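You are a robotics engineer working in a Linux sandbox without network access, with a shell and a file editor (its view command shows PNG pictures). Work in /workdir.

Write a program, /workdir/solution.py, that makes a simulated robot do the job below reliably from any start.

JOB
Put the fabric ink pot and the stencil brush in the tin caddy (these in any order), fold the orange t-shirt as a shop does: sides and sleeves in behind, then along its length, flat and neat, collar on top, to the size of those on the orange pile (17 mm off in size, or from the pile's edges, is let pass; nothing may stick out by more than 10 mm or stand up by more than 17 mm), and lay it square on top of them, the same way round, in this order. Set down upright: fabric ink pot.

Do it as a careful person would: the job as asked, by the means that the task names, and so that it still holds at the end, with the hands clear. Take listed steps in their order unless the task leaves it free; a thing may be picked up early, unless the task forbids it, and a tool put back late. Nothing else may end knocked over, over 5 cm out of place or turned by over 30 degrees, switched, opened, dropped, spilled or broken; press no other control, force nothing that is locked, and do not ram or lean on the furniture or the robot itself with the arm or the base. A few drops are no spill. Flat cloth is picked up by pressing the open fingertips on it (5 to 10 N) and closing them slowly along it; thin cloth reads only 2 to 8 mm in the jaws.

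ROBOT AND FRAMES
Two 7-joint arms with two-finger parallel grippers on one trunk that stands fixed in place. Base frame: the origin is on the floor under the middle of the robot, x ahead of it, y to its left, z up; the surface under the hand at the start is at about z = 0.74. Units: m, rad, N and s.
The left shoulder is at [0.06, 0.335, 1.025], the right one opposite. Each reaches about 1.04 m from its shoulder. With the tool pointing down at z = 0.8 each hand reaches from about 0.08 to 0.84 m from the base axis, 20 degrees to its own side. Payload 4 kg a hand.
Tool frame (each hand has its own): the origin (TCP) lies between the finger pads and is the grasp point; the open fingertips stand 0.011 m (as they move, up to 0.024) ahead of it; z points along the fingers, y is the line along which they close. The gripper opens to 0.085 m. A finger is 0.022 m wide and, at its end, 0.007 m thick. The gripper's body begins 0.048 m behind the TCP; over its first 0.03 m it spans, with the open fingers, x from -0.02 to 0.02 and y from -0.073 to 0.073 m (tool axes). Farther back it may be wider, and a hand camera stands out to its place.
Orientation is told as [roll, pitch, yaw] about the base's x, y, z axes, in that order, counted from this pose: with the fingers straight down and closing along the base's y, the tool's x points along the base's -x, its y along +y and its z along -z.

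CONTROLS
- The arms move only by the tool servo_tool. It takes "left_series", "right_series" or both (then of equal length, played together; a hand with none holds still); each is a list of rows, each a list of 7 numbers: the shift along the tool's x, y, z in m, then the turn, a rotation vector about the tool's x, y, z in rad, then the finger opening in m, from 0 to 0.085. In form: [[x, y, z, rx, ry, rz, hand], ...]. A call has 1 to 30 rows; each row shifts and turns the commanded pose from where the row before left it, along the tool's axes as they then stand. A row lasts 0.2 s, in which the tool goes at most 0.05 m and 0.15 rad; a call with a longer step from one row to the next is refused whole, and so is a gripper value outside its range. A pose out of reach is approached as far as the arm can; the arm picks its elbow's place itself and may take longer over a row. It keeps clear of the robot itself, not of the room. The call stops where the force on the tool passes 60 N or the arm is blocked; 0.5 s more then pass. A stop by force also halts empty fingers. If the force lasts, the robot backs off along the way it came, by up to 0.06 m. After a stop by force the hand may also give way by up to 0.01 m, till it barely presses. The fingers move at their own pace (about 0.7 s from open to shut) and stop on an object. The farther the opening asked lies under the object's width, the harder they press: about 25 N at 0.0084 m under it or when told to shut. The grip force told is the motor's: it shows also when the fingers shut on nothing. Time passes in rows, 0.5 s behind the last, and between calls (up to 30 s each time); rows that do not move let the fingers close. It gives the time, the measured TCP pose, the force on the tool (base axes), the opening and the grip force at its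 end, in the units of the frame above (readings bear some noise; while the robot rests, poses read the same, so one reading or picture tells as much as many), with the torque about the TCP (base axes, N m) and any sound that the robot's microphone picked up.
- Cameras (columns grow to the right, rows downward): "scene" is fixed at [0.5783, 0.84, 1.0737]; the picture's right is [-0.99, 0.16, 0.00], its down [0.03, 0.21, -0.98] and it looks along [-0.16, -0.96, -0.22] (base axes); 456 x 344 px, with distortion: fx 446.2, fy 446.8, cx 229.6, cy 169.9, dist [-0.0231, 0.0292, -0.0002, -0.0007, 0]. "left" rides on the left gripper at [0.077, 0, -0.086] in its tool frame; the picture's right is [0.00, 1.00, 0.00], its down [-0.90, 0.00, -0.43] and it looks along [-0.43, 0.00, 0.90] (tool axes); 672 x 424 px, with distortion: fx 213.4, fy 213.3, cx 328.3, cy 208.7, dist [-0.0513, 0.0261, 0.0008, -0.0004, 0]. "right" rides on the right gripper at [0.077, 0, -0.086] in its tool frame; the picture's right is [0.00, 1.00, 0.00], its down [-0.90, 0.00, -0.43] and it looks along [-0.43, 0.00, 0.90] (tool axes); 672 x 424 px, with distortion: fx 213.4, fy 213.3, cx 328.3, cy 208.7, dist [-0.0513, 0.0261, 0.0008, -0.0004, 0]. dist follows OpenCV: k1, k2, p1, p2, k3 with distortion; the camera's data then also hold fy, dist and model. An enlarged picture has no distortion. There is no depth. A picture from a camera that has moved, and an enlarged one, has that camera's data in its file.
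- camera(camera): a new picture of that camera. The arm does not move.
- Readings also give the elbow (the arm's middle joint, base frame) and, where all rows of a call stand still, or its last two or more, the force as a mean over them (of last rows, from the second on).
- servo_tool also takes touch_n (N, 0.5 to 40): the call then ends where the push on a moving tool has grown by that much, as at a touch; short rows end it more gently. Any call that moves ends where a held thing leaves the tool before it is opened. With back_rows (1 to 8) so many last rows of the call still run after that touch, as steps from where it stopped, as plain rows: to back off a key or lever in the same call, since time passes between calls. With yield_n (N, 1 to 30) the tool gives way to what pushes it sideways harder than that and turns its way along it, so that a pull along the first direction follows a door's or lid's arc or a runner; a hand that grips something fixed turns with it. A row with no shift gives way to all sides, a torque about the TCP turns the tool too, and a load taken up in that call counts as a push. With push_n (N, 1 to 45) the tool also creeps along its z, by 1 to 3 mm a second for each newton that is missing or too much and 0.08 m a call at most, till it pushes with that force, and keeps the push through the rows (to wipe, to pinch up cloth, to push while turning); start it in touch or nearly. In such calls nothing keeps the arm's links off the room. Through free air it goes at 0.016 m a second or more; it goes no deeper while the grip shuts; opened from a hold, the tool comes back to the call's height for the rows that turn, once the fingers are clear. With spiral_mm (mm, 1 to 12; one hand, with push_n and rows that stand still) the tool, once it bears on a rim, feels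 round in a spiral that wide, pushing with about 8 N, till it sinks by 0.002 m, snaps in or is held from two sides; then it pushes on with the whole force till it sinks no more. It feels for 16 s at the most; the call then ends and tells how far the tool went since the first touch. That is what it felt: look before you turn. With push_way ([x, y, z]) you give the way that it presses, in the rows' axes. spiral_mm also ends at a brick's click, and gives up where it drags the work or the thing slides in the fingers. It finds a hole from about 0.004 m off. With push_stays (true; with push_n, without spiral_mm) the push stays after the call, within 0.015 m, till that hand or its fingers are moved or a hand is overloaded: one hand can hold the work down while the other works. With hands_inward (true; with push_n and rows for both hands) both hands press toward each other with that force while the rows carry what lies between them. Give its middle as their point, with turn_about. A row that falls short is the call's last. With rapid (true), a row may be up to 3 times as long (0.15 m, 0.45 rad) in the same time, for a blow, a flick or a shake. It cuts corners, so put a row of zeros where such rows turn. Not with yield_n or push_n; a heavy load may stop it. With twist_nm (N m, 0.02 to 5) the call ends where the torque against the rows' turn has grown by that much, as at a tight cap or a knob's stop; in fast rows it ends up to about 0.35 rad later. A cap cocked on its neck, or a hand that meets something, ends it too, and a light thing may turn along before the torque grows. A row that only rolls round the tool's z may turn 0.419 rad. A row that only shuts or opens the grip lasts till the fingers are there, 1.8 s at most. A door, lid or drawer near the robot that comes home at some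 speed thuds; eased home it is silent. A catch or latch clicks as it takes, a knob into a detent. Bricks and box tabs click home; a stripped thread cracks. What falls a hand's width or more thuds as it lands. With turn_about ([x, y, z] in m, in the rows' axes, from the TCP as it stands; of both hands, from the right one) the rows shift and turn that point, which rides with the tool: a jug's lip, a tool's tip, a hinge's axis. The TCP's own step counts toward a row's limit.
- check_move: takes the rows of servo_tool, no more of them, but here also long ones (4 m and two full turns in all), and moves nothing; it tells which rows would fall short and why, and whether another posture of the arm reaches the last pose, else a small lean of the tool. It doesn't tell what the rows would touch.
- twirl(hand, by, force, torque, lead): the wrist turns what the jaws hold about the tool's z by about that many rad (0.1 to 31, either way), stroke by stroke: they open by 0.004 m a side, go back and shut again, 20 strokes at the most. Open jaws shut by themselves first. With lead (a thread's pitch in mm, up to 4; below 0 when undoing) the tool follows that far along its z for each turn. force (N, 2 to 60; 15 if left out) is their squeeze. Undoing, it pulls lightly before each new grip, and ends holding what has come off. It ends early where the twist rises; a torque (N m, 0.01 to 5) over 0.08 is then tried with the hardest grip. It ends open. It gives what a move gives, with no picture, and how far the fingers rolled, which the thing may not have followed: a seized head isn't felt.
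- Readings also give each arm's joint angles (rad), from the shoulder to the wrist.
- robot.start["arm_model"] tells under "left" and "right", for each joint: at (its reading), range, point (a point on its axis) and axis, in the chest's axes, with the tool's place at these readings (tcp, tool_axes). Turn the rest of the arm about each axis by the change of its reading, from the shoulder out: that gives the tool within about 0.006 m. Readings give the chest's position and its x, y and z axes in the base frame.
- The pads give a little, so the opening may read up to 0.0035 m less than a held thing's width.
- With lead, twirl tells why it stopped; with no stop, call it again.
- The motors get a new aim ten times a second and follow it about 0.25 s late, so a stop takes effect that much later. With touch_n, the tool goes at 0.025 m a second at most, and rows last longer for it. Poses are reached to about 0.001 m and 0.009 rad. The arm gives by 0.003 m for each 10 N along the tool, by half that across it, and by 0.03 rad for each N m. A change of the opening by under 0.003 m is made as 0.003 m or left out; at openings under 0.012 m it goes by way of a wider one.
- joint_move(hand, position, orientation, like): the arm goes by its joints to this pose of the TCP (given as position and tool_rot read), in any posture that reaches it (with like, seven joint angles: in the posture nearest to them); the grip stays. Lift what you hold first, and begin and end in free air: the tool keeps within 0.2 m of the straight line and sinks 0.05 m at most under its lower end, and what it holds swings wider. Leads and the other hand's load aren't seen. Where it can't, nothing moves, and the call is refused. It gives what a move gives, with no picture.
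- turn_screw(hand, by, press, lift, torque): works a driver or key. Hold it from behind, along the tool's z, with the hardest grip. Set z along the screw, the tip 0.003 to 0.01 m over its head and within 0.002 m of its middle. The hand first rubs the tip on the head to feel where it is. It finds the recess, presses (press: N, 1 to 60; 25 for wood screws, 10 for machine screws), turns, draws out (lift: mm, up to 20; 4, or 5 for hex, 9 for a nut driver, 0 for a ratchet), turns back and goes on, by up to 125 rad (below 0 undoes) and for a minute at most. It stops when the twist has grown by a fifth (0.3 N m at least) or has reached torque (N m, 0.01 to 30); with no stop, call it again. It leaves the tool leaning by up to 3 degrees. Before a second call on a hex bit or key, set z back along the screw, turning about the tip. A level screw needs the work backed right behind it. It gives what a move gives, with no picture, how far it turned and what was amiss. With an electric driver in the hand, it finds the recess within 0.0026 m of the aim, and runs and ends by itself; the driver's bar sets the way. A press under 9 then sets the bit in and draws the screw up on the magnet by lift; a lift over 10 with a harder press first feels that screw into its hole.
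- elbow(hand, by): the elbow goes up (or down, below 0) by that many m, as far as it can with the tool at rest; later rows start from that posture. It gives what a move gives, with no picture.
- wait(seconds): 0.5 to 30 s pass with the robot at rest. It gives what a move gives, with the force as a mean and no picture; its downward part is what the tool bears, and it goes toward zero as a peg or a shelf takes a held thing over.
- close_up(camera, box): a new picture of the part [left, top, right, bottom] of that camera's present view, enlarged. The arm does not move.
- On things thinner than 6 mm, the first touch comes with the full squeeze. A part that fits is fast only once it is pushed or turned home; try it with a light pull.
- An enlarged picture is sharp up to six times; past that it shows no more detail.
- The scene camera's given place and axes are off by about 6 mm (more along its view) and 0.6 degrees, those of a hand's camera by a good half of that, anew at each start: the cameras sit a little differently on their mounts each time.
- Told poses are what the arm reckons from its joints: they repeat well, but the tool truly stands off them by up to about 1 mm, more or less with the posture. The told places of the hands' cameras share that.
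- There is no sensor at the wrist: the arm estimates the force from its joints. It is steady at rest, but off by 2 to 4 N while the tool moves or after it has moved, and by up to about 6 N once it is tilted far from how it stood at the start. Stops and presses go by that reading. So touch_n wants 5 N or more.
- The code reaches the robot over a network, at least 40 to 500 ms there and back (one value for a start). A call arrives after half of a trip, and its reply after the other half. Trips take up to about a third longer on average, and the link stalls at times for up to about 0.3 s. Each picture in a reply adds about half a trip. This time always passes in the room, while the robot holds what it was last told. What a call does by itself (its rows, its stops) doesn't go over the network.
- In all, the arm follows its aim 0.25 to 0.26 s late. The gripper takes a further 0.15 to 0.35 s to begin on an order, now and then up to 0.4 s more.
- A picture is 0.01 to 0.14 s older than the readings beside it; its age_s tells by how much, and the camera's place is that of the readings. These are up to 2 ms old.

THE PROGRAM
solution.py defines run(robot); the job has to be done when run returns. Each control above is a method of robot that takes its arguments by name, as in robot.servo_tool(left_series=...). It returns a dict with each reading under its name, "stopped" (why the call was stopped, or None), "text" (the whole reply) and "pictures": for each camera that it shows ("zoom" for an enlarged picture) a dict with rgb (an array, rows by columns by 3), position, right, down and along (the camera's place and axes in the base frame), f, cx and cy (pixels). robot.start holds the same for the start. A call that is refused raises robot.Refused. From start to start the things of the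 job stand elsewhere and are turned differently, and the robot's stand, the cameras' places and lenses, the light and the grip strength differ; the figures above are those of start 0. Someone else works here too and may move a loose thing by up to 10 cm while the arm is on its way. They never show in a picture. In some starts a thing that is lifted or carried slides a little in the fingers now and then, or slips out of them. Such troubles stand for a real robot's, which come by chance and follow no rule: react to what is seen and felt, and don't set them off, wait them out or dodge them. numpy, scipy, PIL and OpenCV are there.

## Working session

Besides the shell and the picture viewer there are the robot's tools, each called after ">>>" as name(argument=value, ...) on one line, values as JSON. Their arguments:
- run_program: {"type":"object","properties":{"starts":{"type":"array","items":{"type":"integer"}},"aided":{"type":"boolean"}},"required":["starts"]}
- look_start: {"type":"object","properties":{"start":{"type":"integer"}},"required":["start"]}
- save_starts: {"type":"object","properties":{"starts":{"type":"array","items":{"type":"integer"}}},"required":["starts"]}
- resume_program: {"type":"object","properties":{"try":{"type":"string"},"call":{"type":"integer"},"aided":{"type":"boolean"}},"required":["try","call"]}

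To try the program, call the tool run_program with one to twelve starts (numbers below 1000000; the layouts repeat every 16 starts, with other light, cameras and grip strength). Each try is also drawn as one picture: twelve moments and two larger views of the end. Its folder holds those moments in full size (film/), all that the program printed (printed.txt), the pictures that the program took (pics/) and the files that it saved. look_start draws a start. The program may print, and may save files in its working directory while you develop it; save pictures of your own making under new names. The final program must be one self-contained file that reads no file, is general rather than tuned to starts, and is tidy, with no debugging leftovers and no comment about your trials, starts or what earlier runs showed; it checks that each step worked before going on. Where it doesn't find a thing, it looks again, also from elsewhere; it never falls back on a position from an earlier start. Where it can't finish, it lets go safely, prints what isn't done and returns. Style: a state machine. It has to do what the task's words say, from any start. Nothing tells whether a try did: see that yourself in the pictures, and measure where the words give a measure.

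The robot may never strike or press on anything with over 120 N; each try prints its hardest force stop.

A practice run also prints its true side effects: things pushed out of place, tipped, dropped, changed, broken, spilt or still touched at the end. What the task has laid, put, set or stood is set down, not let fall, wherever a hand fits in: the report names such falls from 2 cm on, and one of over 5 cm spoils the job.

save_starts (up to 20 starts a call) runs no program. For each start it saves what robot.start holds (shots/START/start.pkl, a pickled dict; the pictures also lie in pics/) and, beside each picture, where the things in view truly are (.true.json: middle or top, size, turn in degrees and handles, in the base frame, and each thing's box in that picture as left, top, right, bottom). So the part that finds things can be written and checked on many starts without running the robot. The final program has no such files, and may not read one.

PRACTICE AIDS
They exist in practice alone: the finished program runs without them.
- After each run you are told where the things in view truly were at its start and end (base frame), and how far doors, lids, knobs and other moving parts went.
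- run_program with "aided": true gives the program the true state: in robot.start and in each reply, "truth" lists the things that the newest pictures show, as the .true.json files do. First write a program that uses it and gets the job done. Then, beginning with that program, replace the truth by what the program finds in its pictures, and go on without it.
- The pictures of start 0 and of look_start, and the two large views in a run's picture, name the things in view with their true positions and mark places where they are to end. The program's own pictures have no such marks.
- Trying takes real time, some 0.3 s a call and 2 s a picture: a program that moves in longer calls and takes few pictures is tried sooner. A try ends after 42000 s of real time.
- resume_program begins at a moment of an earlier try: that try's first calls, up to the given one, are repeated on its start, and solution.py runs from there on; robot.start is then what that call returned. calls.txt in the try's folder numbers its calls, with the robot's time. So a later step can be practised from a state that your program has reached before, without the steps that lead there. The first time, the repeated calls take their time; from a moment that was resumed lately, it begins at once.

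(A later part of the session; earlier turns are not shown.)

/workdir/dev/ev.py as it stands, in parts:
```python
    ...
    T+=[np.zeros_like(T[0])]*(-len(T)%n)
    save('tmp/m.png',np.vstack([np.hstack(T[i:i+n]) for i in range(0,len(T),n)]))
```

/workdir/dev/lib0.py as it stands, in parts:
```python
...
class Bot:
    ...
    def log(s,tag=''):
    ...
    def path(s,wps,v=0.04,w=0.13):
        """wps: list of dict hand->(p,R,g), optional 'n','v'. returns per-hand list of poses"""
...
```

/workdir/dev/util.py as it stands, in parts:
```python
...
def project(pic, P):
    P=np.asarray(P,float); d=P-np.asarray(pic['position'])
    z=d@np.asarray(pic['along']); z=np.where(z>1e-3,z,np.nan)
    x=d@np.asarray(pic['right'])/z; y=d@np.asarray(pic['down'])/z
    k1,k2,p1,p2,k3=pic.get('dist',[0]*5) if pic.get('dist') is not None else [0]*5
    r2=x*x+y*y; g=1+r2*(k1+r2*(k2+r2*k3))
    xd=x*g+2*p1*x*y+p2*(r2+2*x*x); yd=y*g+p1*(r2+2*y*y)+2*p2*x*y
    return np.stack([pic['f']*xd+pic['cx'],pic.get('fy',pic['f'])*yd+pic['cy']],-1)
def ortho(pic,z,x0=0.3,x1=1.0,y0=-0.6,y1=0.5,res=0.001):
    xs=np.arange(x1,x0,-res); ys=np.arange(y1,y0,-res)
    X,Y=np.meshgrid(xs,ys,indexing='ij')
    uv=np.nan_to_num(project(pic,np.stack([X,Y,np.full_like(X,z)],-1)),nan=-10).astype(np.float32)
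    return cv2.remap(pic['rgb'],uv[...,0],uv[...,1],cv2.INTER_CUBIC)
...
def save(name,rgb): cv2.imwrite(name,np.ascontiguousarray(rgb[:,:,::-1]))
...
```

>>> run_program(starts=[0,2,4,3,5,8,9,10,12,13,14,15], aided=true)

```text
start 0: the program ran to its end; ended at 53 s after 23 calls; force stops 0; side effects: none; picture: runs/014_start0/film.png
truly, at the start (base frame, m): fabric ink pot middle [0.51, -0.214, 0.766], turned -98.0 degrees; tin caddy top [0.735, -0.365, 0.743], turned -90.0 degrees; stencil brush middle [0.545, 0.254, 0.787], turned -113.0 degrees; orange t-shirt middle [0.646, -0.005, 0.742], its own corners (two of the hem, then the upper outer ends) [[0.415, 0.161, 0.742], [0.415, -0.172, 0.742], [0.761, -0.258, 0.743], [0.761, 0.247, 0.743]], the middle of its top edge [0.849, -0.005, 0.742], 100% lying open; folded orange t-shirt middle [0.536, -0.36, 0.771], turned -89.0 degrees; folded orange t-shirt middle [0.535, -0.368, 0.75], turned -91.0 degrees; tin caddy middle [0.735, -0.365, 0.755], turned -90.0 degrees
truly, at the end (base frame, m): fabric ink pot middle [0.51, -0.214, 0.766], turned -98.0 degrees; tin caddy top [0.735, -0.365, 0.743], turned -90.0 degrees; stencil brush middle [0.545, 0.254, 0.787], turned -113.0 degrees; orange t-shirt middle [0.646, -0.005, 0.742], its own corners (two of the hem, then the upper outer ends) [[0.415, 0.161, 0.742], [0.415, -0.172, 0.742], [0.761, -0.258, 0.743], [0.761, 0.247, 0.743]], the middle of its top edge [0.849, -0.005, 0.742], 100% lying open; checked napkin middle [0.607, 0.469, 0.76], its own corners [[0.706, 0.527, 0.741], [0.653, 0.406, 0.741], [0.652, 0.416, 0.756], [0.493, 0.545, 0.741]], 28% lying open

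start 2: the program ran to its end; ended at 53 s after 23 calls; force stops 0; side effects: none; picture: runs/014_start2/film.png
truly, at the start (base frame, m): fabric ink pot middle [0.564, -0.206, 0.766], turned -87.0 degrees; tin caddy top [0.735, -0.365, 0.743], turned -90.0 degrees; stencil brush middle [0.5, 0.181, 0.787], turned -96.0 degrees; orange t-shirt middle [0.646, -0.005, 0.742], its own corners (two of the hem, then the upper outer ends) [[0.415, 0.162, 0.742], [0.415, -0.171, 0.742], [0.761, -0.257, 0.743], [0.761, 0.247, 0.743]], the middle of its top edge [0.849, -0.005, 0.742], 100% lying open; folded orange t-shirt middle [0.536, -0.36, 0.771], turned -89.0 degrees; folded orange t-shirt middle [0.535, -0.368, 0.75], turned -91.0 degrees; tin caddy middle [0.735, -0.365, 0.755], turned -90.0 degrees
truly, at the end (base frame, m): fabric ink pot middle [0.564, -0.206, 0.766], turned -87.0 degrees; tin caddy top [0.735, -0.365, 0.743], turned -90.0 degrees; stencil brush middle [0.5, 0.181, 0.787], turned -96.0 degrees; orange t-shirt middle [0.646, -0.005, 0.742], its own corners (two of the hem, then the upper outer ends) [[0.415, 0.162, 0.742], [0.415, -0.171, 0.742], [0.761, -0.257, 0.743], [0.761, 0.247, 0.743]], the middle of its top edge [0.849, -0.005, 0.742], 100% lying open; checked napkin middle [0.607, 0.469, 0.76], its own corners [[0.706, 0.527, 0.741], [0.652, 0.406, 0.741], [0.652, 0.416, 0.756], [0.493, 0.545, 0.741]], 28% lying open

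start 4: the program ran to its end; ended at 49 s after 23 calls; force stops 0; side effects: none; picture: runs/014_start4/film.png
truly, at the start (base frame, m): fabric ink pot middle [0.505, -0.214, 0.766], turned -80.0 degrees; tin caddy top [0.735, -0.365, 0.743], turned -90.0 degrees; stencil brush middle [0.465, 0.197, 0.787], turned -119.0 degrees; orange t-shirt middle [0.646, -0.005, 0.742], its own corners (two of the hem, then the upper outer ends) [[0.415, 0.161, 0.742], [0.415, -0.172, 0.742], [0.761, -0.258, 0.743], [0.761, 0.247, 0.743]], the middle of its top edge [0.849, -0.005, 0.742], 100% lying open; folded orange t-shirt middle [0.536, -0.36, 0.771], turned -89.0 degrees; folded orange t-shirt middle [0.535, -0.368, 0.75], turned -91.0 degrees; tin caddy middle [0.735, -0.365, 0.755], turned -90.0 degrees
truly, at the end (base frame, m): fabric ink pot middle [0.505, -0.214, 0.766], turned -80.0 degrees; tin caddy top [0.735, -0.365, 0.743], turned -90.0 degrees; stencil brush middle [0.465, 0.197, 0.787], turned -119.0 degrees; orange t-shirt middle [0.646, -0.005, 0.742], its own corners (two of the hem, then the upper outer ends) [[0.415, 0.161, 0.742], [0.415, -0.172, 0.742], [0.761, -0.258, 0.743], [0.761, 0.247, 0.743]], the middle of its top edge [0.849, -0.005, 0.742], 100% lying open; checked napkin middle [0.607, 0.469, 0.76], its own corners [[0.706, 0.527, 0.741], [0.653, 0.406, 0.741], [0.652, 0.416, 0.756], [0.493, 0.545, 0.741]], 28% lying open

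start 3: the program ran to its end; ended at 48 s after 21 calls; force stops 0; side effects: none; picture: runs/014_start3/film.png
truly, at the start (base frame, m): fabric ink pot middle [0.559, -0.208, 0.766], turned -77.0 degrees; tin caddy top [0.735, -0.365, 0.743], turned -90.0 degrees; stencil brush middle [0.562, 0.296, 0.752], turned 133.0 degrees; orange t-shirt middle [0.646, -0.005, 0.742], its own corners (two of the hem, then the upper outer ends) [[0.415, 0.162, 0.742], [0.415, -0.171, 0.742], [0.761, -0.257, 0.743], [0.761, 0.247, 0.743]], the middle of its top edge [0.849, -0.005, 0.742], 100% lying open; folded orange t-shirt middle [0.536, -0.36, 0.771], turned -89.0 degrees; folded orange t-shirt middle [0.535, -0.368, 0.75], turned -91.0 degrees; tin caddy middle [0.735, -0.365, 0.755], turned -90.0 degrees; checked napkin middle [0.607, 0.469, 0.76], its own corners [[0.706, 0.527, 0.741], [0.652, 0.406, 0.741], [0.652, 0.416, 0.756], [0.493, 0.545, 0.741]], 28% lying open
truly, at the end (base frame, m): fabric ink pot middle [0.559, -0.208, 0.766], turned -77.0 degrees; tin caddy top [0.735, -0.365, 0.743], turned -90.0 degrees; stencil brush middle [0.562, 0.296, 0.752], turned 133.0 degrees; orange t-shirt middle [0.646, -0.005, 0.742], its own corners (two of the hem, then the upper outer ends) [[0.415, 0.162, 0.742], [0.415, -0.171, 0.742], [0.761, -0.257, 0.743], [0.761, 0.247, 0.743]], the middle of its top edge [0.849, -0.005, 0.742], 100% lying open; folded orange t-shirt middle [0.536, -0.36, 0.771], turned -89.0 degrees; folded orange t-shirt middle [0.535, -0.368, 0.75], turned -91.0 degrees; tin caddy middle [0.735, -0.365, 0.755], turned -90.0 degrees; checked napkin middle [0.607, 0.469, 0.76], its own corners [[0.706, 0.527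, 0.741], [0.652, 0.406, 0.741], [0.652, 0.416, 0.756], [0.493, 0.545, 0.741]], 28% lying open

start 5: the program ran to its end; ended at 48 s after 23 calls; force stops 0; side effects: none; picture: runs/014_start5/film.png
truly, at the start (base frame, m): fabric ink pot middle [0.499, -0.257, 0.766], turned -91.0 degrees; tin caddy top [0.735, -0.415, 0.743], turned -90.0 degrees; stencil brush middle [0.542, 0.18, 0.787], turned -120.0 degrees; orange t-shirt middle [0.646, -0.055, 0.742], its own corners (two of the hem, then the upper outer ends) [[0.415, 0.111, 0.742], [0.415, -0.222, 0.742], [0.761, -0.308, 0.743], [0.761, 0.197, 0.743]], the middle of its top edge [0.849, -0.055, 0.742], 100% lying open; folded orange t-shirt middle [0.536, -0.41, 0.771], turned -89.0 degrees; folded orange t-shirt middle [0.535, -0.418, 0.75], turned -91.0 degrees; tin caddy middle [0.735, -0.415, 0.755], turned -90.0 degrees
truly, at the end (base frame, m): fabric ink pot middle [0.499, -0.257, 0.766], turned -91.0 degrees; tin caddy top [0.735, -0.415, 0.743], turned -90.0 degrees; stencil brush middle [0.542, 0.18, 0.787], turned -120.0 degrees; orange t-shirt middle [0.646, -0.055, 0.742], its own corners (two of the hem, then the upper outer ends) [[0.415, 0.111, 0.742], [0.415, -0.222, 0.742], [0.761, -0.308, 0.743], [0.761, 0.197, 0.743]], the middle of its top edge [0.849, -0.055, 0.742], 100% lying open; checked napkin middle [0.607, 0.419, 0.76], its own corners [[0.706, 0.477, 0.741], [0.653, 0.356, 0.741], [0.652, 0.366, 0.756], [0.493, 0.495, 0.741]], 28% lying open

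start 8: the program ran to its end; ended at 54 s after 21 calls; force stops 0; side effects: none; picture: runs/014_start8/film.png
truly, at the start (base frame, m): fabric ink pot middle [0.526, -0.217, 0.766], turned -81.0 degrees; tin caddy top [0.735, -0.365, 0.743], turned -90.0 degrees; stencil brush middle [0.608, 0.306, 0.752], turned 137.0 degrees; orange t-shirt middle [0.646, -0.005, 0.742], its own corners (two of the hem, then the upper outer ends) [[0.415, 0.161, 0.742], [0.415, -0.172, 0.742], [0.761, -0.258, 0.743], [0.761, 0.247, 0.743]], the middle of its top edge [0.849, -0.005, 0.742], 100% lying open; folded orange t-shirt middle [0.53, -0.359, 0.771], turned -90.0 degrees; folded orange t-shirt middle [0.528, -0.368, 0.75], turned -93.0 degrees; tin caddy middle [0.735, -0.365, 0.755], turned -90.0 degrees
truly, at the end (base frame, m): fabric ink pot middle [0.526, -0.217, 0.766], turned -81.0 degrees; tin caddy top [0.735, -0.365, 0.743], turned -90.0 degrees; stencil brush middle [0.608, 0.306, 0.752], turned 137.0 degrees; orange t-shirt middle [0.646, -0.005, 0.742], its own corners (two of the hem, then the upper outer ends) [[0.415, 0.161, 0.742], [0.415, -0.172, 0.742], [0.761, -0.258, 0.743], [0.761, 0.247, 0.743]], the middle of its top edge [0.849, -0.005, 0.742], 100% lying open; folded orange t-shirt middle [0.53, -0.359, 0.771], turned -90.0 degrees; folded orange t-shirt middle [0.528, -0.368, 0.75], turned -93.0 degrees; tin caddy middle [0.735, -0.365, 0.755], turned -90.0 degrees; checked napkin middle [0.607, 0.469, 0.76], its own corners [[0.706, 0.527, 0.741], [0.653, 0.406, 0.741], [0.652, 0.416, 0.756], [0.493, 0.545, 0.741]], 28% lying open

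start 9: the program ran to its end; ended at 47 s after 21 calls; force stops 0; side effects: none; picture: runs/014_start9/film.png
truly, at the start (base frame, m): fabric ink pot middle [0.559, -0.206, 0.766], turned -86.0 degrees; tin caddy top [0.735, -0.365, 0.743], turned -90.0 degrees; stencil brush middle [0.61, 0.287, 0.752], turned -83.0 degrees; orange t-shirt middle [0.646, -0.005, 0.742], its own corners (two of the hem, then the upper outer ends) [[0.415, 0.161, 0.742], [0.415, -0.172, 0.742], [0.761, -0.258, 0.743], [0.761, 0.247, 0.743]], the middle of its top edge [0.849, -0.005, 0.742], 100% lying open; folded orange t-shirt middle [0.536, -0.36, 0.771], turned -89.0 degrees; folded orange t-shirt middle [0.535, -0.368, 0.75], turned -91.0 degrees
truly, at the end (base frame, m): fabric ink pot middle [0.559, -0.206, 0.766], turned -86.0 degrees; tin caddy top [0.735, -0.365, 0.743], turned -90.0 degrees; stencil brush middle [0.61, 0.287, 0.752], turned -83.0 degrees; orange t-shirt middle [0.646, -0.005, 0.742], its own corners (two of the hem, then the upper outer ends) [[0.415, 0.161, 0.742], [0.415, -0.172, 0.742], [0.761, -0.258, 0.743], [0.761, 0.247, 0.743]], the middle of its top edge [0.849, -0.005, 0.742], 100% lying open; folded orange t-shirt middle [0.536, -0.36, 0.771], turned -89.0 degrees; folded orange t-shirt middle [0.535, -0.368, 0.75], turned -91.0 degrees; tin caddy middle [0.735, -0.365, 0.755], turned -90.0 degrees; checked napkin middle [0.607, 0.469, 0.76], its own corners [[0.706, 0.527, 0.741], [0.653, 0.406, 0.741], [0.652, 0.416, 0.756], [0.493, 0.545, 0.741]], 28% lying open

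start 10: the program ran to its end; ended at 56 s after 23 calls; force stops 0; side effects: none; picture: runs/014_start10/film.png
truly, at the start (base frame, m): fabric ink pot middle [0.493, -0.269, 0.766], turned -91.0 degrees; tin caddy top [0.735, -0.415, 0.743], turned -90.0 degrees; stencil brush middle [0.478, 0.168, 0.787], turned -58.0 degrees; orange t-shirt middle [0.646, -0.055, 0.742], its own corners (two of the hem, then the upper outer ends) [[0.415, 0.112, 0.742], [0.415, -0.221, 0.742], [0.761, -0.307, 0.743], [0.761, 0.197, 0.743]], the middle of its top edge [0.849, -0.055, 0.742], 100% lying open; folded orange t-shirt middle [0.536, -0.41, 0.771], turned -89.0 degrees; folded orange t-shirt middle [0.535, -0.418, 0.75], turned -91.0 degrees; tin caddy middle [0.735, -0.415, 0.755], turned -90.0 degrees
truly, at the end (base frame, m): fabric ink pot middle [0.493, -0.269, 0.766], turned -91.0 degrees; tin caddy top [0.735, -0.415, 0.743], turned -90.0 degrees; stencil brush middle [0.478, 0.168, 0.787], turned -58.0 degrees; orange t-shirt middle [0.646, -0.055, 0.742], its own corners (two of the hem, then the upper outer ends) [[0.415, 0.112, 0.742], [0.415, -0.221, 0.742], [0.761, -0.307, 0.743], [0.761, 0.197, 0.743]], the middle of its top edge [0.849, -0.055, 0.742], 100% lying open; checked napkin middle [0.607, 0.419, 0.76], its own corners [[0.706, 0.477, 0.741], [0.652, 0.356, 0.741], [0.652, 0.366, 0.756], [0.493, 0.495, 0.741]], 28% lying open

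start 12: the program ran to its end; ended at 45 s after 21 calls; force stops 0; side effects: none; picture: runs/014_start12/film.png
truly, at the start (base frame, m): fabric ink pot middle [0.56, -0.204, 0.766], turned -90.0 degrees; tin caddy top [0.735, -0.365, 0.743], turned -90.0 degrees; stencil brush middle [0.536, 0.324, 0.752], turned -72.0 degrees; orange t-shirt middle [0.646, -0.005, 0.742], its own corners (two of the hem, then the upper outer ends) [[0.415, 0.161, 0.742], [0.415, -0.172, 0.742], [0.761, -0.258, 0.743], [0.761, 0.247, 0.743]], the middle of its top edge [0.849, -0.005, 0.742], 100% lying open; folded orange t-shirt middle [0.536, -0.36, 0.771], turned -89.0 degrees; folded orange t-shirt middle [0.535, -0.368, 0.75], turned -91.0 degrees; tin caddy middle [0.735, -0.365, 0.755], turned -90.0 degrees
truly, at the end (base frame, m): fabric ink pot middle [0.56, -0.204, 0.766], turned -90.0 degrees; tin caddy top [0.735, -0.365, 0.743], turned -90.0 degrees; stencil brush middle [0.536, 0.324, 0.752], turned -72.0 degrees; orange t-shirt middle [0.646, -0.005, 0.742], its own corners (two of the hem, then the upper outer ends) [[0.415, 0.161, 0.742], [0.415, -0.172, 0.742], [0.761, -0.258, 0.743], [0.761, 0.247, 0.743]], the middle of its top edge [0.849, -0.005, 0.742], 100% lying open; folded orange t-shirt middle [0.536, -0.36, 0.771], turned -89.0 degrees; folded orange t-shirt middle [0.535, -0.368, 0.75], turned -91.0 degrees; tin caddy middle [0.735, -0.365, 0.755], turned -90.0 degrees; checked napkin middle [0.607, 0.469, 0.76], its own corners [[0.706, 0.527, 0.741], [0.653, 0.406, 0.741], [0.652, 0.416, 0.756], [0.493, 0.545, 0.741]], 28% lying open

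start 13: the program ran to its end; ended at 45 s after 21 calls; force stops 0; side effects: none; picture: runs/014_start13/film.png
truly, at the start (base frame, m): fabric ink pot middle [0.578, -0.208, 0.766], turned -85.0 degrees; tin caddy top [0.785, -0.365, 0.743], turned -90.0 degrees; stencil brush middle [0.535, 0.266, 0.752], turned -17.0 degrees; orange t-shirt middle [0.696, -0.005, 0.742], its own corners (two of the hem, then the upper outer ends) [[0.465, 0.162, 0.742], [0.465, -0.171, 0.742], [0.811, -0.257, 0.743], [0.811, 0.247, 0.743]], the middle of its top edge [0.899, -0.005, 0.742], 100% lying open; folded orange t-shirt middle [0.586, -0.36, 0.771], turned -89.0 degrees; folded orange t-shirt middle [0.585, -0.368, 0.75], turned -91.0 degrees; checked napkin middle [0.657, 0.469, 0.76], its own corners [[0.756, 0.527, 0.741], [0.702, 0.406, 0.741], [0.702, 0.416, 0.756], [0.543, 0.545, 0.741]], 28% lying open
truly, at the end (base frame, m): fabric ink pot middle [0.578, -0.208, 0.766], turned -85.0 degrees; tin caddy top [0.785, -0.365, 0.743], turned -90.0 degrees; stencil brush middle [0.535, 0.266, 0.752], turned -17.0 degrees; orange t-shirt middle [0.696, -0.005, 0.742], its own corners (two of the hem, then the upper outer ends) [[0.465, 0.162, 0.742], [0.465, -0.171, 0.742], [0.811, -0.257, 0.743], [0.811, 0.247, 0.743]], the middle of its top edge [0.899, -0.005, 0.742], 100% lying open; folded orange t-shirt middle [0.586, -0.36, 0.771], turned -89.0 degrees; folded orange t-shirt middle [0.585, -0.368, 0.75], turned -91.0 degrees; tin caddy middle [0.785, -0.365, 0.755], turned -90.0 degrees; checked napkin middle [0.657, 0.469, 0.76], its own corners [[0.756, 0.527, 0.741], [0.702, 0.406, 0.741], [0.702, 0.416, 0.756], [0.543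, 0.545, 0.741]], 28% lying open

start 14: the program ran to its end; ended at 53 s after 21 calls; force stops 0; side effects: none; picture: runs/014_start14/film.png
truly, at the start (base frame, m): fabric ink pot middle [0.481, -0.212, 0.766], turned -94.0 degrees; tin caddy top [0.735, -0.365, 0.743], turned -90.0 degrees; stencil brush middle [0.523, 0.214, 0.752], turned 153.0 degrees; orange t-shirt middle [0.646, -0.005, 0.742], its own corners (two of the hem, then the upper outer ends) [[0.415, 0.161, 0.742], [0.415, -0.172, 0.742], [0.761, -0.258, 0.743], [0.761, 0.247, 0.743]], the middle of its top edge [0.849, -0.005, 0.742], 100% lying open; folded orange t-shirt middle [0.536, -0.36, 0.771], turned -89.0 degrees; folded orange t-shirt middle [0.535, -0.368, 0.75], turned -91.0 degrees; tin caddy middle [0.735, -0.365, 0.755], turned -90.0 degrees
truly, at the end (base frame, m): fabric ink pot middle [0.481, -0.212, 0.766], turned -94.0 degrees; tin caddy top [0.735, -0.365, 0.743], turned -90.0 degrees; stencil brush middle [0.523, 0.214, 0.752], turned 153.0 degrees; orange t-shirt middle [0.646, -0.005, 0.742], its own corners (two of the hem, then the upper outer ends) [[0.415, 0.161, 0.742], [0.415, -0.172, 0.742], [0.761, -0.258, 0.743], [0.761, 0.247, 0.743]], the middle of its top edge [0.849, -0.005, 0.742], 100% lying open; folded orange t-shirt middle [0.536, -0.36, 0.771], turned -89.0 degrees; folded orange t-shirt middle [0.535, -0.368, 0.75], turned -91.0 degrees; tin caddy middle [0.735, -0.365, 0.755], turned -90.0 degrees; checked napkin middle [0.607, 0.469, 0.76], its own corners [[0.706, 0.527, 0.741], [0.653, 0.406, 0.741], [0.652, 0.416, 0.756], [0.493, 0.545, 0.741]], 28% lying open

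start 15: the program ran to its end; ended at 56 s after 21 calls; force stops 0; side effects: none; picture: runs/014_start15/film.png
truly, at the start (base frame, m): fabric ink pot middle [0.513, -0.206, 0.766], turned -102.0 degrees; tin caddy top [0.735, -0.365, 0.743], turned -90.0 degrees; stencil brush middle [0.615, 0.241, 0.752], turned -26.0 degrees; orange t-shirt middle [0.646, -0.005, 0.742], its own corners (two of the hem, then the upper outer ends) [[0.415, 0.162, 0.742], [0.415, -0.171, 0.742], [0.761, -0.257, 0.743], [0.761, 0.247, 0.743]], the middle of its top edge [0.849, -0.005, 0.742], 100% lying open; folded orange t-shirt middle [0.536, -0.36, 0.771], turned -89.0 degrees; folded orange t-shirt middle [0.535, -0.368, 0.75], turned -91.0 degrees; tin caddy middle [0.735, -0.365, 0.755], turned -90.0 degrees
truly, at the end (base frame, m): fabric ink pot middle [0.513, -0.206, 0.766], turned -102.0 degrees; tin caddy top [0.735, -0.365, 0.743], turned -90.0 degrees; stencil brush middle [0.615, 0.241, 0.752], turned -26.0 degrees; orange t-shirt middle [0.646, -0.005, 0.742], its own corners (two of the hem, then the upper outer ends) [[0.415, 0.162, 0.742], [0.415, -0.171, 0.742], [0.761, -0.257, 0.743], [0.761, 0.247, 0.743]], the middle of its top edge [0.849, -0.005, 0.742], 100% lying open; folded orange t-shirt middle [0.536, -0.36, 0.771], turned -89.0 degrees; folded orange t-shirt middle [0.535, -0.368, 0.75], turned -91.0 degrees; tin caddy middle [0.735, -0.365, 0.755], turned -90.0 degrees; checked napkin middle [0.607, 0.469, 0.76], its own corners [[0.706, 0.527, 0.741], [0.652, 0.406, 0.741], [0.652, 0.416, 0.756], [0.493, 0.545, 0.741]], 28% lying open
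```

```bash
cd /workdir && cat > tmp/v1.py <<'E'
import sys,pickle; sys.path.insert(0,'dev')
from util import *
D,T=pickle.load(open('runs/014_start0/survey.pkl','rb'))
ims=[]
for k,p in D.items():
    a=p['rgb']; print(k,a.shape,end='; ')
    a=np.ascontiguousarray(np.pad(a,((0,max(0,424-a.shape[0])),(0,max(0,672-a.shape[1])),(0,0)))[:424,:672]); cv2.putText(a,k,(4,16),0,0.6,(255,0,0),2); ims.append(a)
print({k:(v if k!='rgb' else 0) for k,v in D['R1z'].items() if k!='tool'})
save('tmp/m.png',np.vstack([np.hstack(ims[i:i+3]) for i in range(0,12,3)]))
E
python3 tmp/v1.py
```

```text
L1 (424, 672, 3); R1 (424, 672, 3); R1z (422, 672, 3); L2 (424, 672, 3); R2 (424, 672, 3); R3 (424, 672, 3); R4 (424, 672, 3); R5 (424, 672, 3); R6 (424, 672, 3); R7 (424, 672, 3); R8 (424, 672, 3); R9 (424, 672, 3); {'position': array([ 0.6308, -0.1701,  1.2198]), 'right': array([ 1.1e-03, -1.0e+00,  5.0e-04]), 'down': array([-9.535e-01, -8.000e-04,  3.011e-01]), 'along': array([-3.011e-01, -8.000e-04, -9.535e-01]), 'f': 337.3, 'cx': 324.7, 'cy': 339.3, 'age_s': 0.051, 'rgb': 0}
```

View /workdir/tmp/m.png

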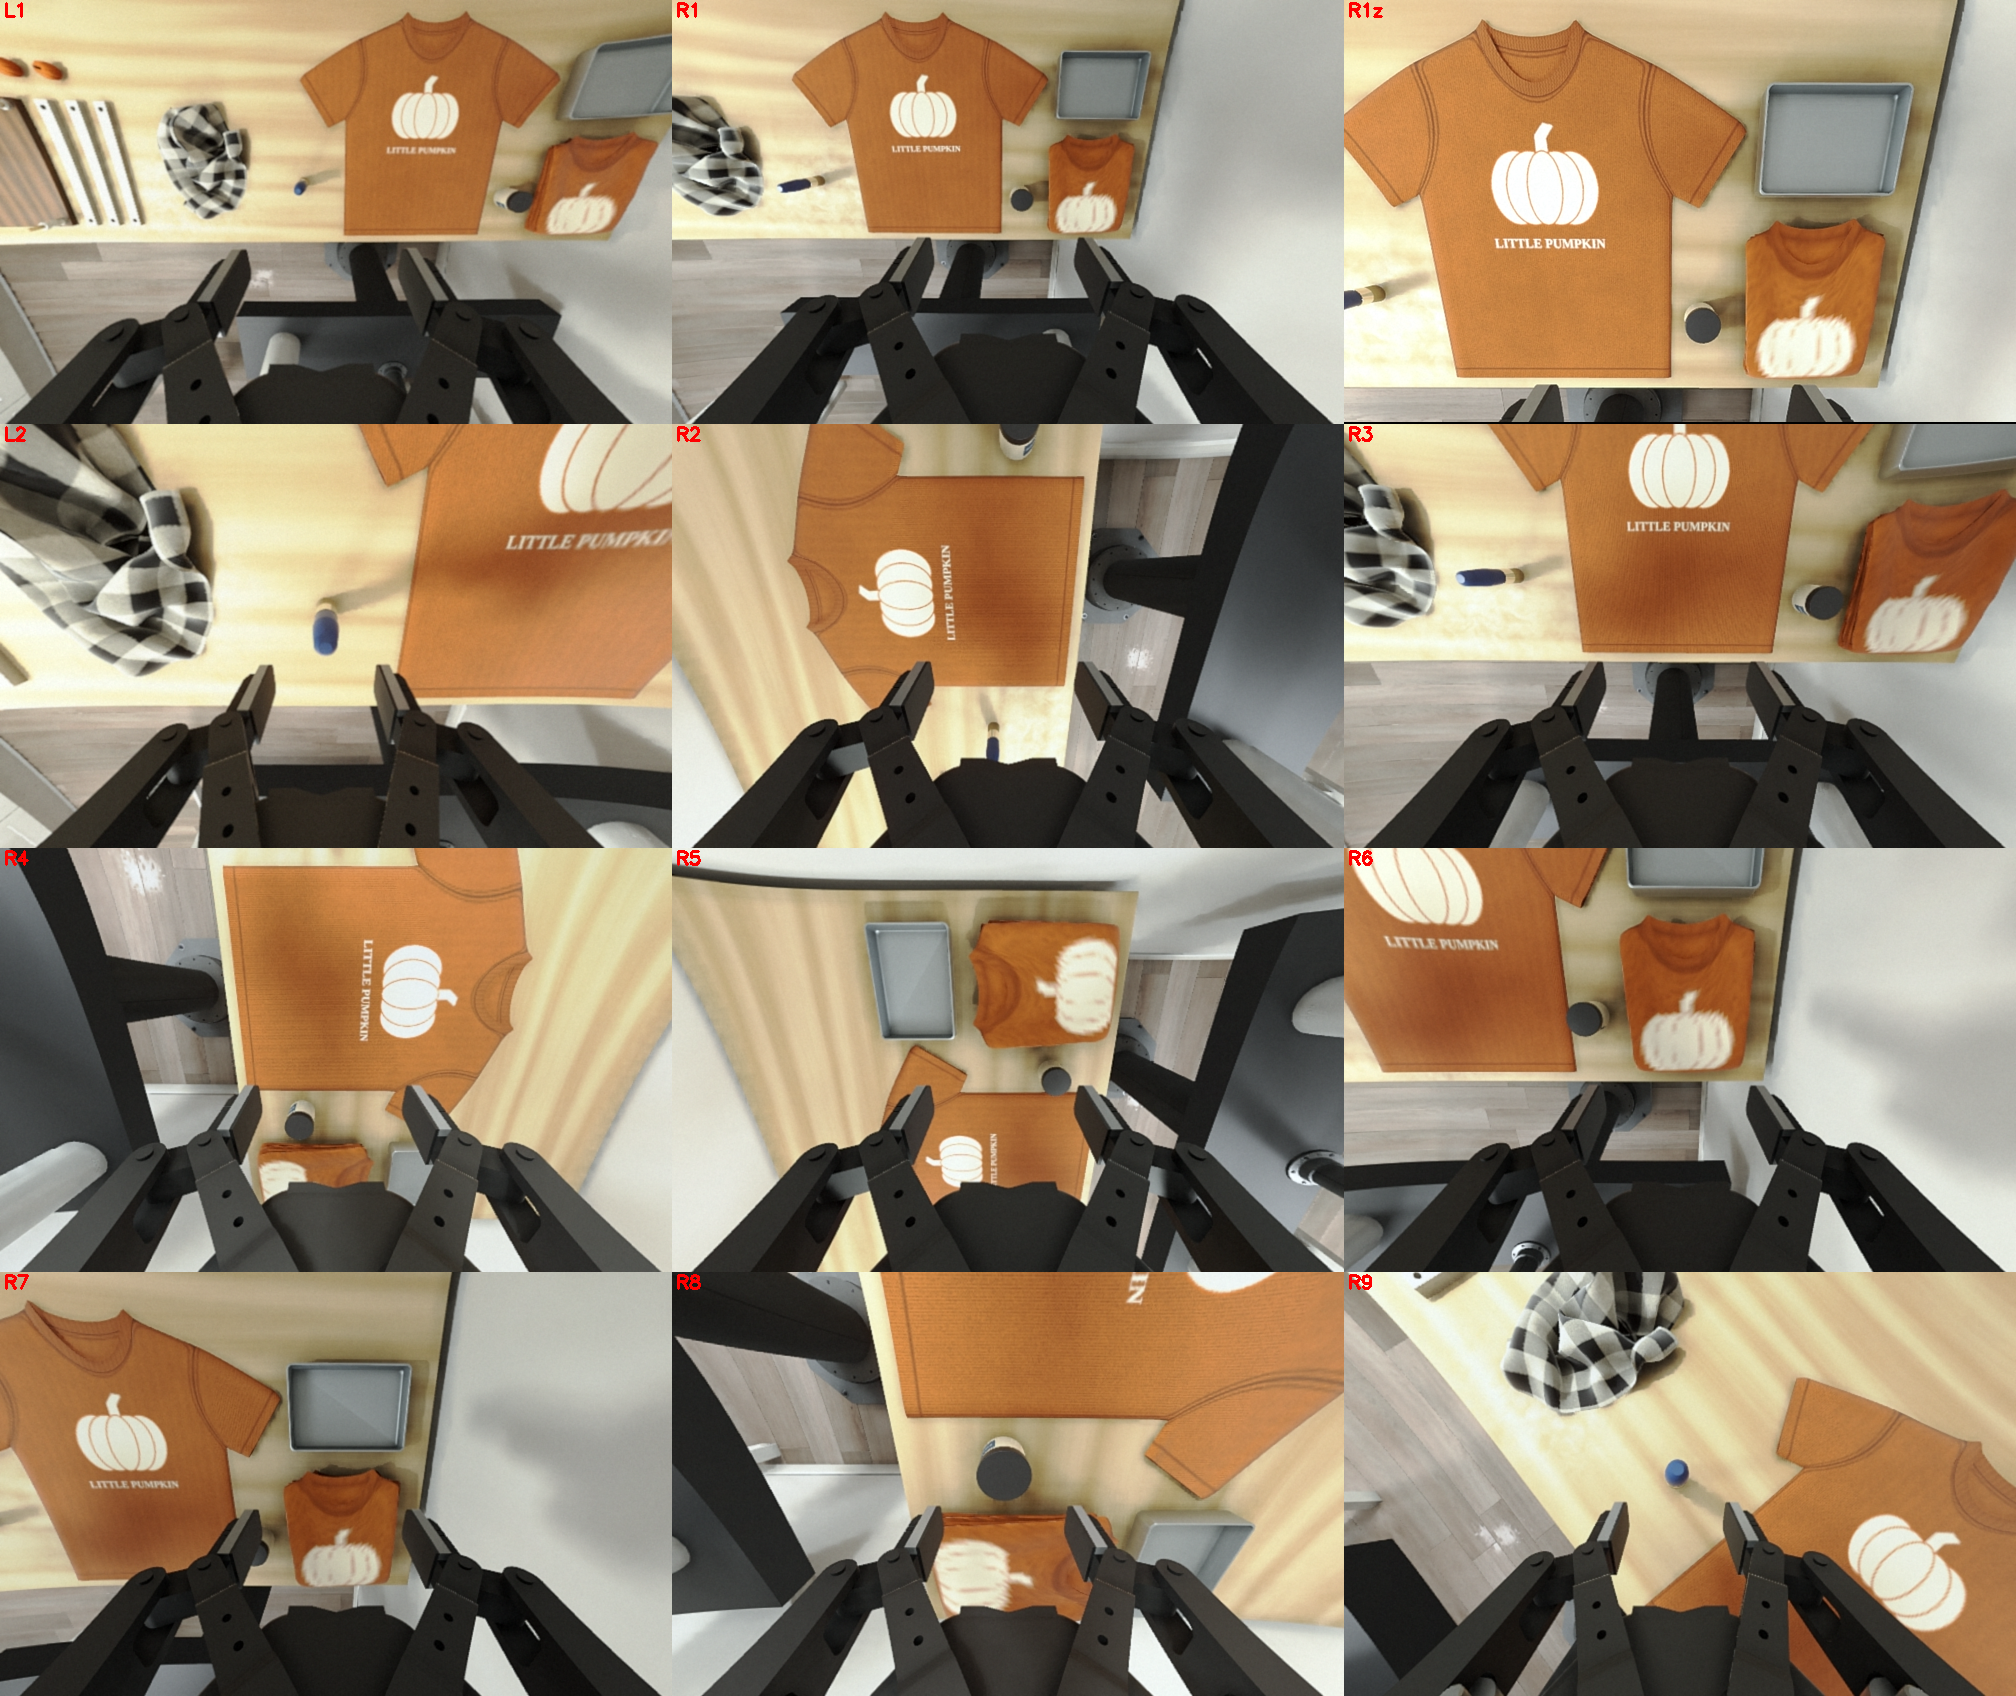

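```bash
cd /workdir && cat > tmp/v2.py <<'E'
import sys,pickle; sys.path.insert(0,'dev')
from util import *
S=[0,2,3,4,5,8,9,10,12,13,14,15]
ims=[]
def st(p,P):
    uv=project(p,P).astype(np.float32)[None]; c=cv2.remap(p['rgb'],uv[...,0],uv[...,1],cv2.INTER_LINEAR)[0].astype(float)+6
    a=np.log(c[:,0]/c[:,1]); b=np.log(c[:,1]/c[:,2]); return f"{np.percentile(a,3):.2f}/{np.percentile(a,97):.2f},{np.percentile(b,3):.2f}/{np.percentile(b,97):.2f},{np.median(c[:,1]):3.0f}"
rng=np.random.default_rng(0)
def reg(c,dx,dy): return np.array(c)+rng.uniform(-1,1,(400,3))*[dx,dy,0]
for s in S:
    D,T=pickle.load(open(f'runs/014_start{s}/survey.pkl','rb')); p=D['R1']
    o=np.array(T['orange t-shirt']['centre'])-[0.646,-0.005,0.742]
    br=T['stencil brush']; 
    print(f'{s:2d} shirt',st(p,reg(o+[0.5,0,0.745],0.06,0.14)),'| tabR',st(p,reg(o+[0.83,-0.3,0.74],0.02,0.12)),'| gap',st(p,reg(o+[0.63,-0.215,0.74],0.015,0.03)),'| tabL',st(p,reg(o+[0.72,0.33,0.74],0.04,0.04)),'| cad',st(p,reg(o+[0.735,-0.365,0.743],0.04,0.05)),'| lid',st(p,reg(np.array(T['fabric ink pot']['centre'])+[0,0,0.026],0.012,0.012)))
    for c in('R1','L1'): ims.append(ortho(D[c],0.745,0.36,0.98,-0.58,0.52,0.0022))
save('tmp/m.png',np.vstack([np.hstack(ims[i:i+4]) for i in range(0,24,4)]))
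E
python3 tmp/v2.py
```

```text
 0 shirt 0.42/0.48,0.62/0.69,114 | tabR 0.07/0.16,0.24/0.45,160 | gap 0.07/0.10,0.19/0.31,176 | tabL 0.03/0.13,0.21/0.24,223 | cad -0.05/-0.03,0.01/0.04,137 | lid -0.03/0.02,-0.02/0.05, 62
 2 shirt 0.45/0.54,0.62/0.76, 82 | tabR 0.11/0.21,0.21/0.46,109 | gap 0.15/0.20,0.21/0.31,117 | tabL 0.02/0.11,0.17/0.28,154 | cad -0.01/0.04,0.01/0.06, 98 | lid 0.04/0.15,0.00/0.12, 44
 3 shirt 0.47/0.52,0.63/0.68,118 | tabR 0.11/0.23,0.24/0.45,168 | gap 0.11/0.14,0.21/0.35,180 | tabL 0.06/0.17,0.21/0.23,226 | cad 0.00/0.01,0.02/0.04,145 | lid 0.04/0.06,0.01/0.05, 64
 4 shirt 0.48/0.54,0.67/0.74,131 | tabR 0.13/0.22,0.27/0.50,188 | gap 0.15/0.17,0.23/0.32,205 | tabL -0.00/0.08,0.18/0.27,260 | cad 0.02/0.04,0.06/0.08,164 | lid 0.06/0.10,0.06/0.09, 73
 5 shirt 0.47/0.52,0.62/0.68,123 | tabR 0.11/0.23,0.25/0.45,170 | gap 0.11/0.13,0.20/0.29,190 | tabL 0.02/0.16,0.20/0.22,236 | cad -0.01/0.01,0.01/0.03,149 | lid 0.03/0.06,-0.01/0.02, 68
 8 shirt 0.49/0.55,0.63/0.71,123 | tabR 0.14/0.25,0.25/0.46,173 | gap 0.15/0.17,0.22/0.32,188 | tabL 0.02/0.18,0.22/0.25,235 | cad 0.03/0.05,0.03/0.06,148 | lid 0.04/0.10,0.01/0.06, 66
 9 shirt 0.48/0.50,0.65/0.72,148 | tabR 0.15/0.21,0.25/0.49,201 | gap 0.17/0.21,0.23/0.33,211 | tabL -0.00/0.00,0.08/0.26,261 | cad 0.03/0.04,0.05/0.06,175 | lid 0.10/0.13,0.06/0.09, 81
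10 shirt 0.48/0.51,0.67/0.75,133 | tabR 0.15/0.23,0.27/0.52,167 | gap 0.19/0.22,0.25/0.33,184 | tabL 0.00/0.09,0.18/0.30,251 | cad 0.03/0.05,0.06/0.09,145 | lid 0.08/0.16,0.06/0.14, 71
12 shirt 0.49/0.54,0.63/0.69,125 | tabR 0.10/0.26,0.15/0.47,174 | gap 0.13/0.16,0.23/0.38,185 | tabL 0.00/0.14,0.22/0.25,244 | cad 0.02/0.04,0.04/0.06,152 | lid 0.06/0.11,0.02/0.08, 67
13 shirt 0.47/0.50,0.68/0.76,122 | tabR 0.00/0.18,0.00/0.49,110 | gap 0.15/0.18,0.24/0.35,176 | tabL 0.05/0.15,0.23/0.29,227 | cad 0.01/0.04,0.04/0.08,151 | lid 0.06/0.10,0.06/0.12, 67
14 shirt 0.45/0.53,0.54/0.60,119 | tabR 0.09/0.21,0.19/0.38,180 | gap 0.09/0.11,0.16/0.23,191 | tabL 0.02/0.15,0.16/0.18,238 | cad -0.03/-0.01,-0.03/-0.01,148 | lid 0.00/0.03,-0.08/-0.04, 63
15 shirt 0.47/0.51,0.61/0.70,106 | tabR 0.14/0.20,0.23/0.45,142 | gap 0.17/0.20,0.20/0.27,156 | tabL 0.04/0.13,0.18/0.27,200 | cad 0.01/0.04,0.02/0.04,124 | lid 0.06/0.12,0.00/0.05, 58
```

View /workdir/tmp/m.png

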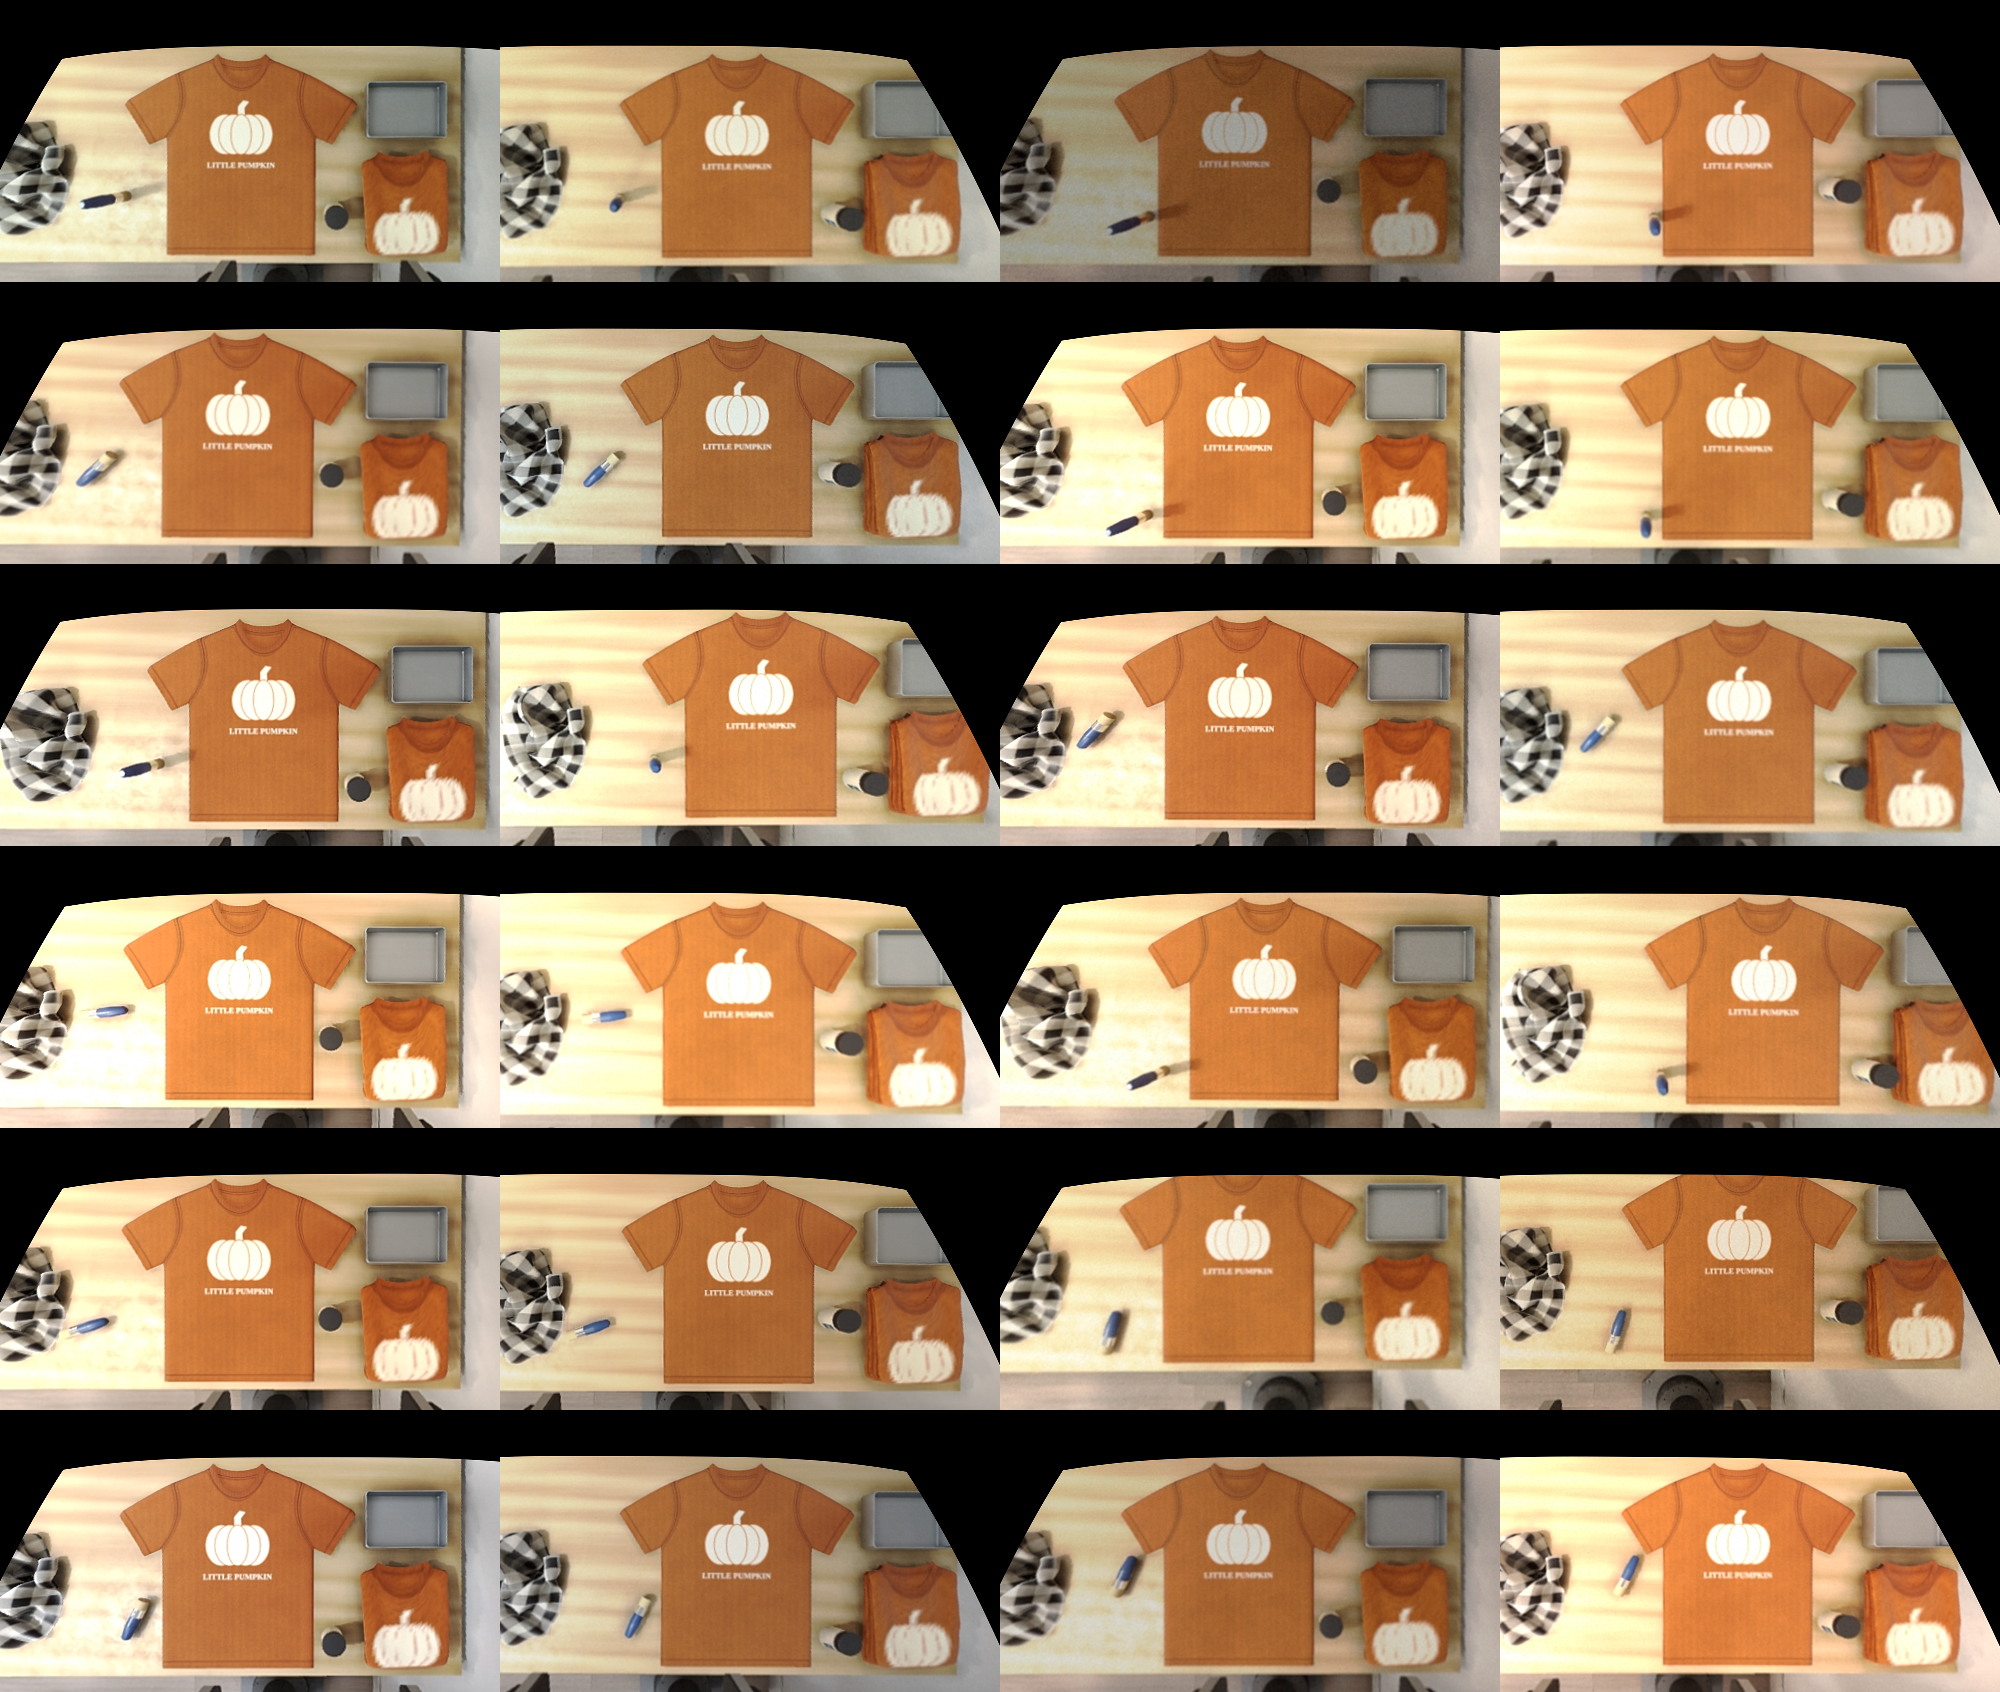

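```bash
cd /workdir && cat > tmp/v3.py <<'E'
import sys,pickle; sys.path.insert(0,'dev')
from util import *
ims=[]
def plane(p,c,u,v,hu=0.065,hv=0.035,res=0.00033):
    a=np.arange(-hu,hu,res); b=np.arange(hv,-hv,-res); P=c+a[None,:,None]*u+b[:,None,None]*v
    uv=project(p,P).astype(np.float32); im=cv2.remap(p['rgb'],uv[...,0],uv[...,1],cv2.INTER_CUBIC)
    for k in range(-6,7): x=int((k*0.01+hu)/res); cv2.line(im,(x,0),(x,14 if k else 28),(255,0,0),1)
    for k in range(-3,4): y=int((hv-k*0.01)/res); cv2.line(im,(0,y),(14 if k else 28,y),(255,0,0),1)
    return im
for s in (3,8,9,12,13,14,15):
    D,T=pickle.load(open(f'runs/014_start{s}/survey.pkl','rb')); br=T['stencil brush']; y=np.radians(br['yaw'])
    u=np.array([np.cos(y),np.sin(y),0]); ims.append(plane(D['L2'],np.array(br['centre']),u,np.cross([0,0,1],u)))
for s,k in ((0,'R3'),(5,'R3'),(0,'R1z'),(4,'R3')):
    D,T=pickle.load(open(f'runs/014_start{s}/survey.pkl','rb')); c=np.array(T['stencil brush']['centre']); d=c-D[k]['position']; v=np.cross([0,0,1],d); v/=np.linalg.norm(v)
    ims.append(plane(D[k],c,np.array([0,0,1.]),v))
for s,k in ((0,'R8'),(2,'R8'),(0,'L1'),(4,'R2')):
    D,T=pickle.load(open(f'runs/014_start{s}/survey.pkl','rb')); c=np.array(T['fabric ink pot']['centre'])+[0,0,0.026]
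    ims.append(plane(D[k],c,np.array([0,1.,0]),np.array([1.,0,0])))
save('tmp/m.png',np.vstack([np.hstack(ims[i:i+5]) for i in range(0,15,5)]))
E
python3 tmp/v3.py; python3 -c "
import cv2
a=cv2.imread('/workdir/runs/013_start16/pics/063_zoom.png'); b=cv2.imread('/workdir/tmp/m.png'); import numpy as np
a=cv2.resize(a[90:260,0:170],None,fx=3.75,fy=3.75,interpolation=cv2.INTER_CUBIC)[:b.shape[0]]
a=np.pad(a,((0,b.shape[0]-a.shape[0]),(0,0),(0,0))); cv2.imwrite('/workdir/tmp/m.png',np.hstack([b,a]))"
```

```text
[ WARN:0@0.008] global loadsave.cpp:275 findDecoder imread_('/workdir/runs/013_start16/pics/063_zoom.png'): can't open/read file: check file path/integrity
Traceback (most recent call last):
  File "<string>", line 4, in <module>
    a=cv2.resize(a[90:260,0:170],None,fx=3.75,fy=3.75,interpolation=cv2.INTER_CUBIC)[:b.shape[0]]
                 ~^^^^^^^^^^^^^^
TypeError: 'NoneType' object is not subscriptable
```

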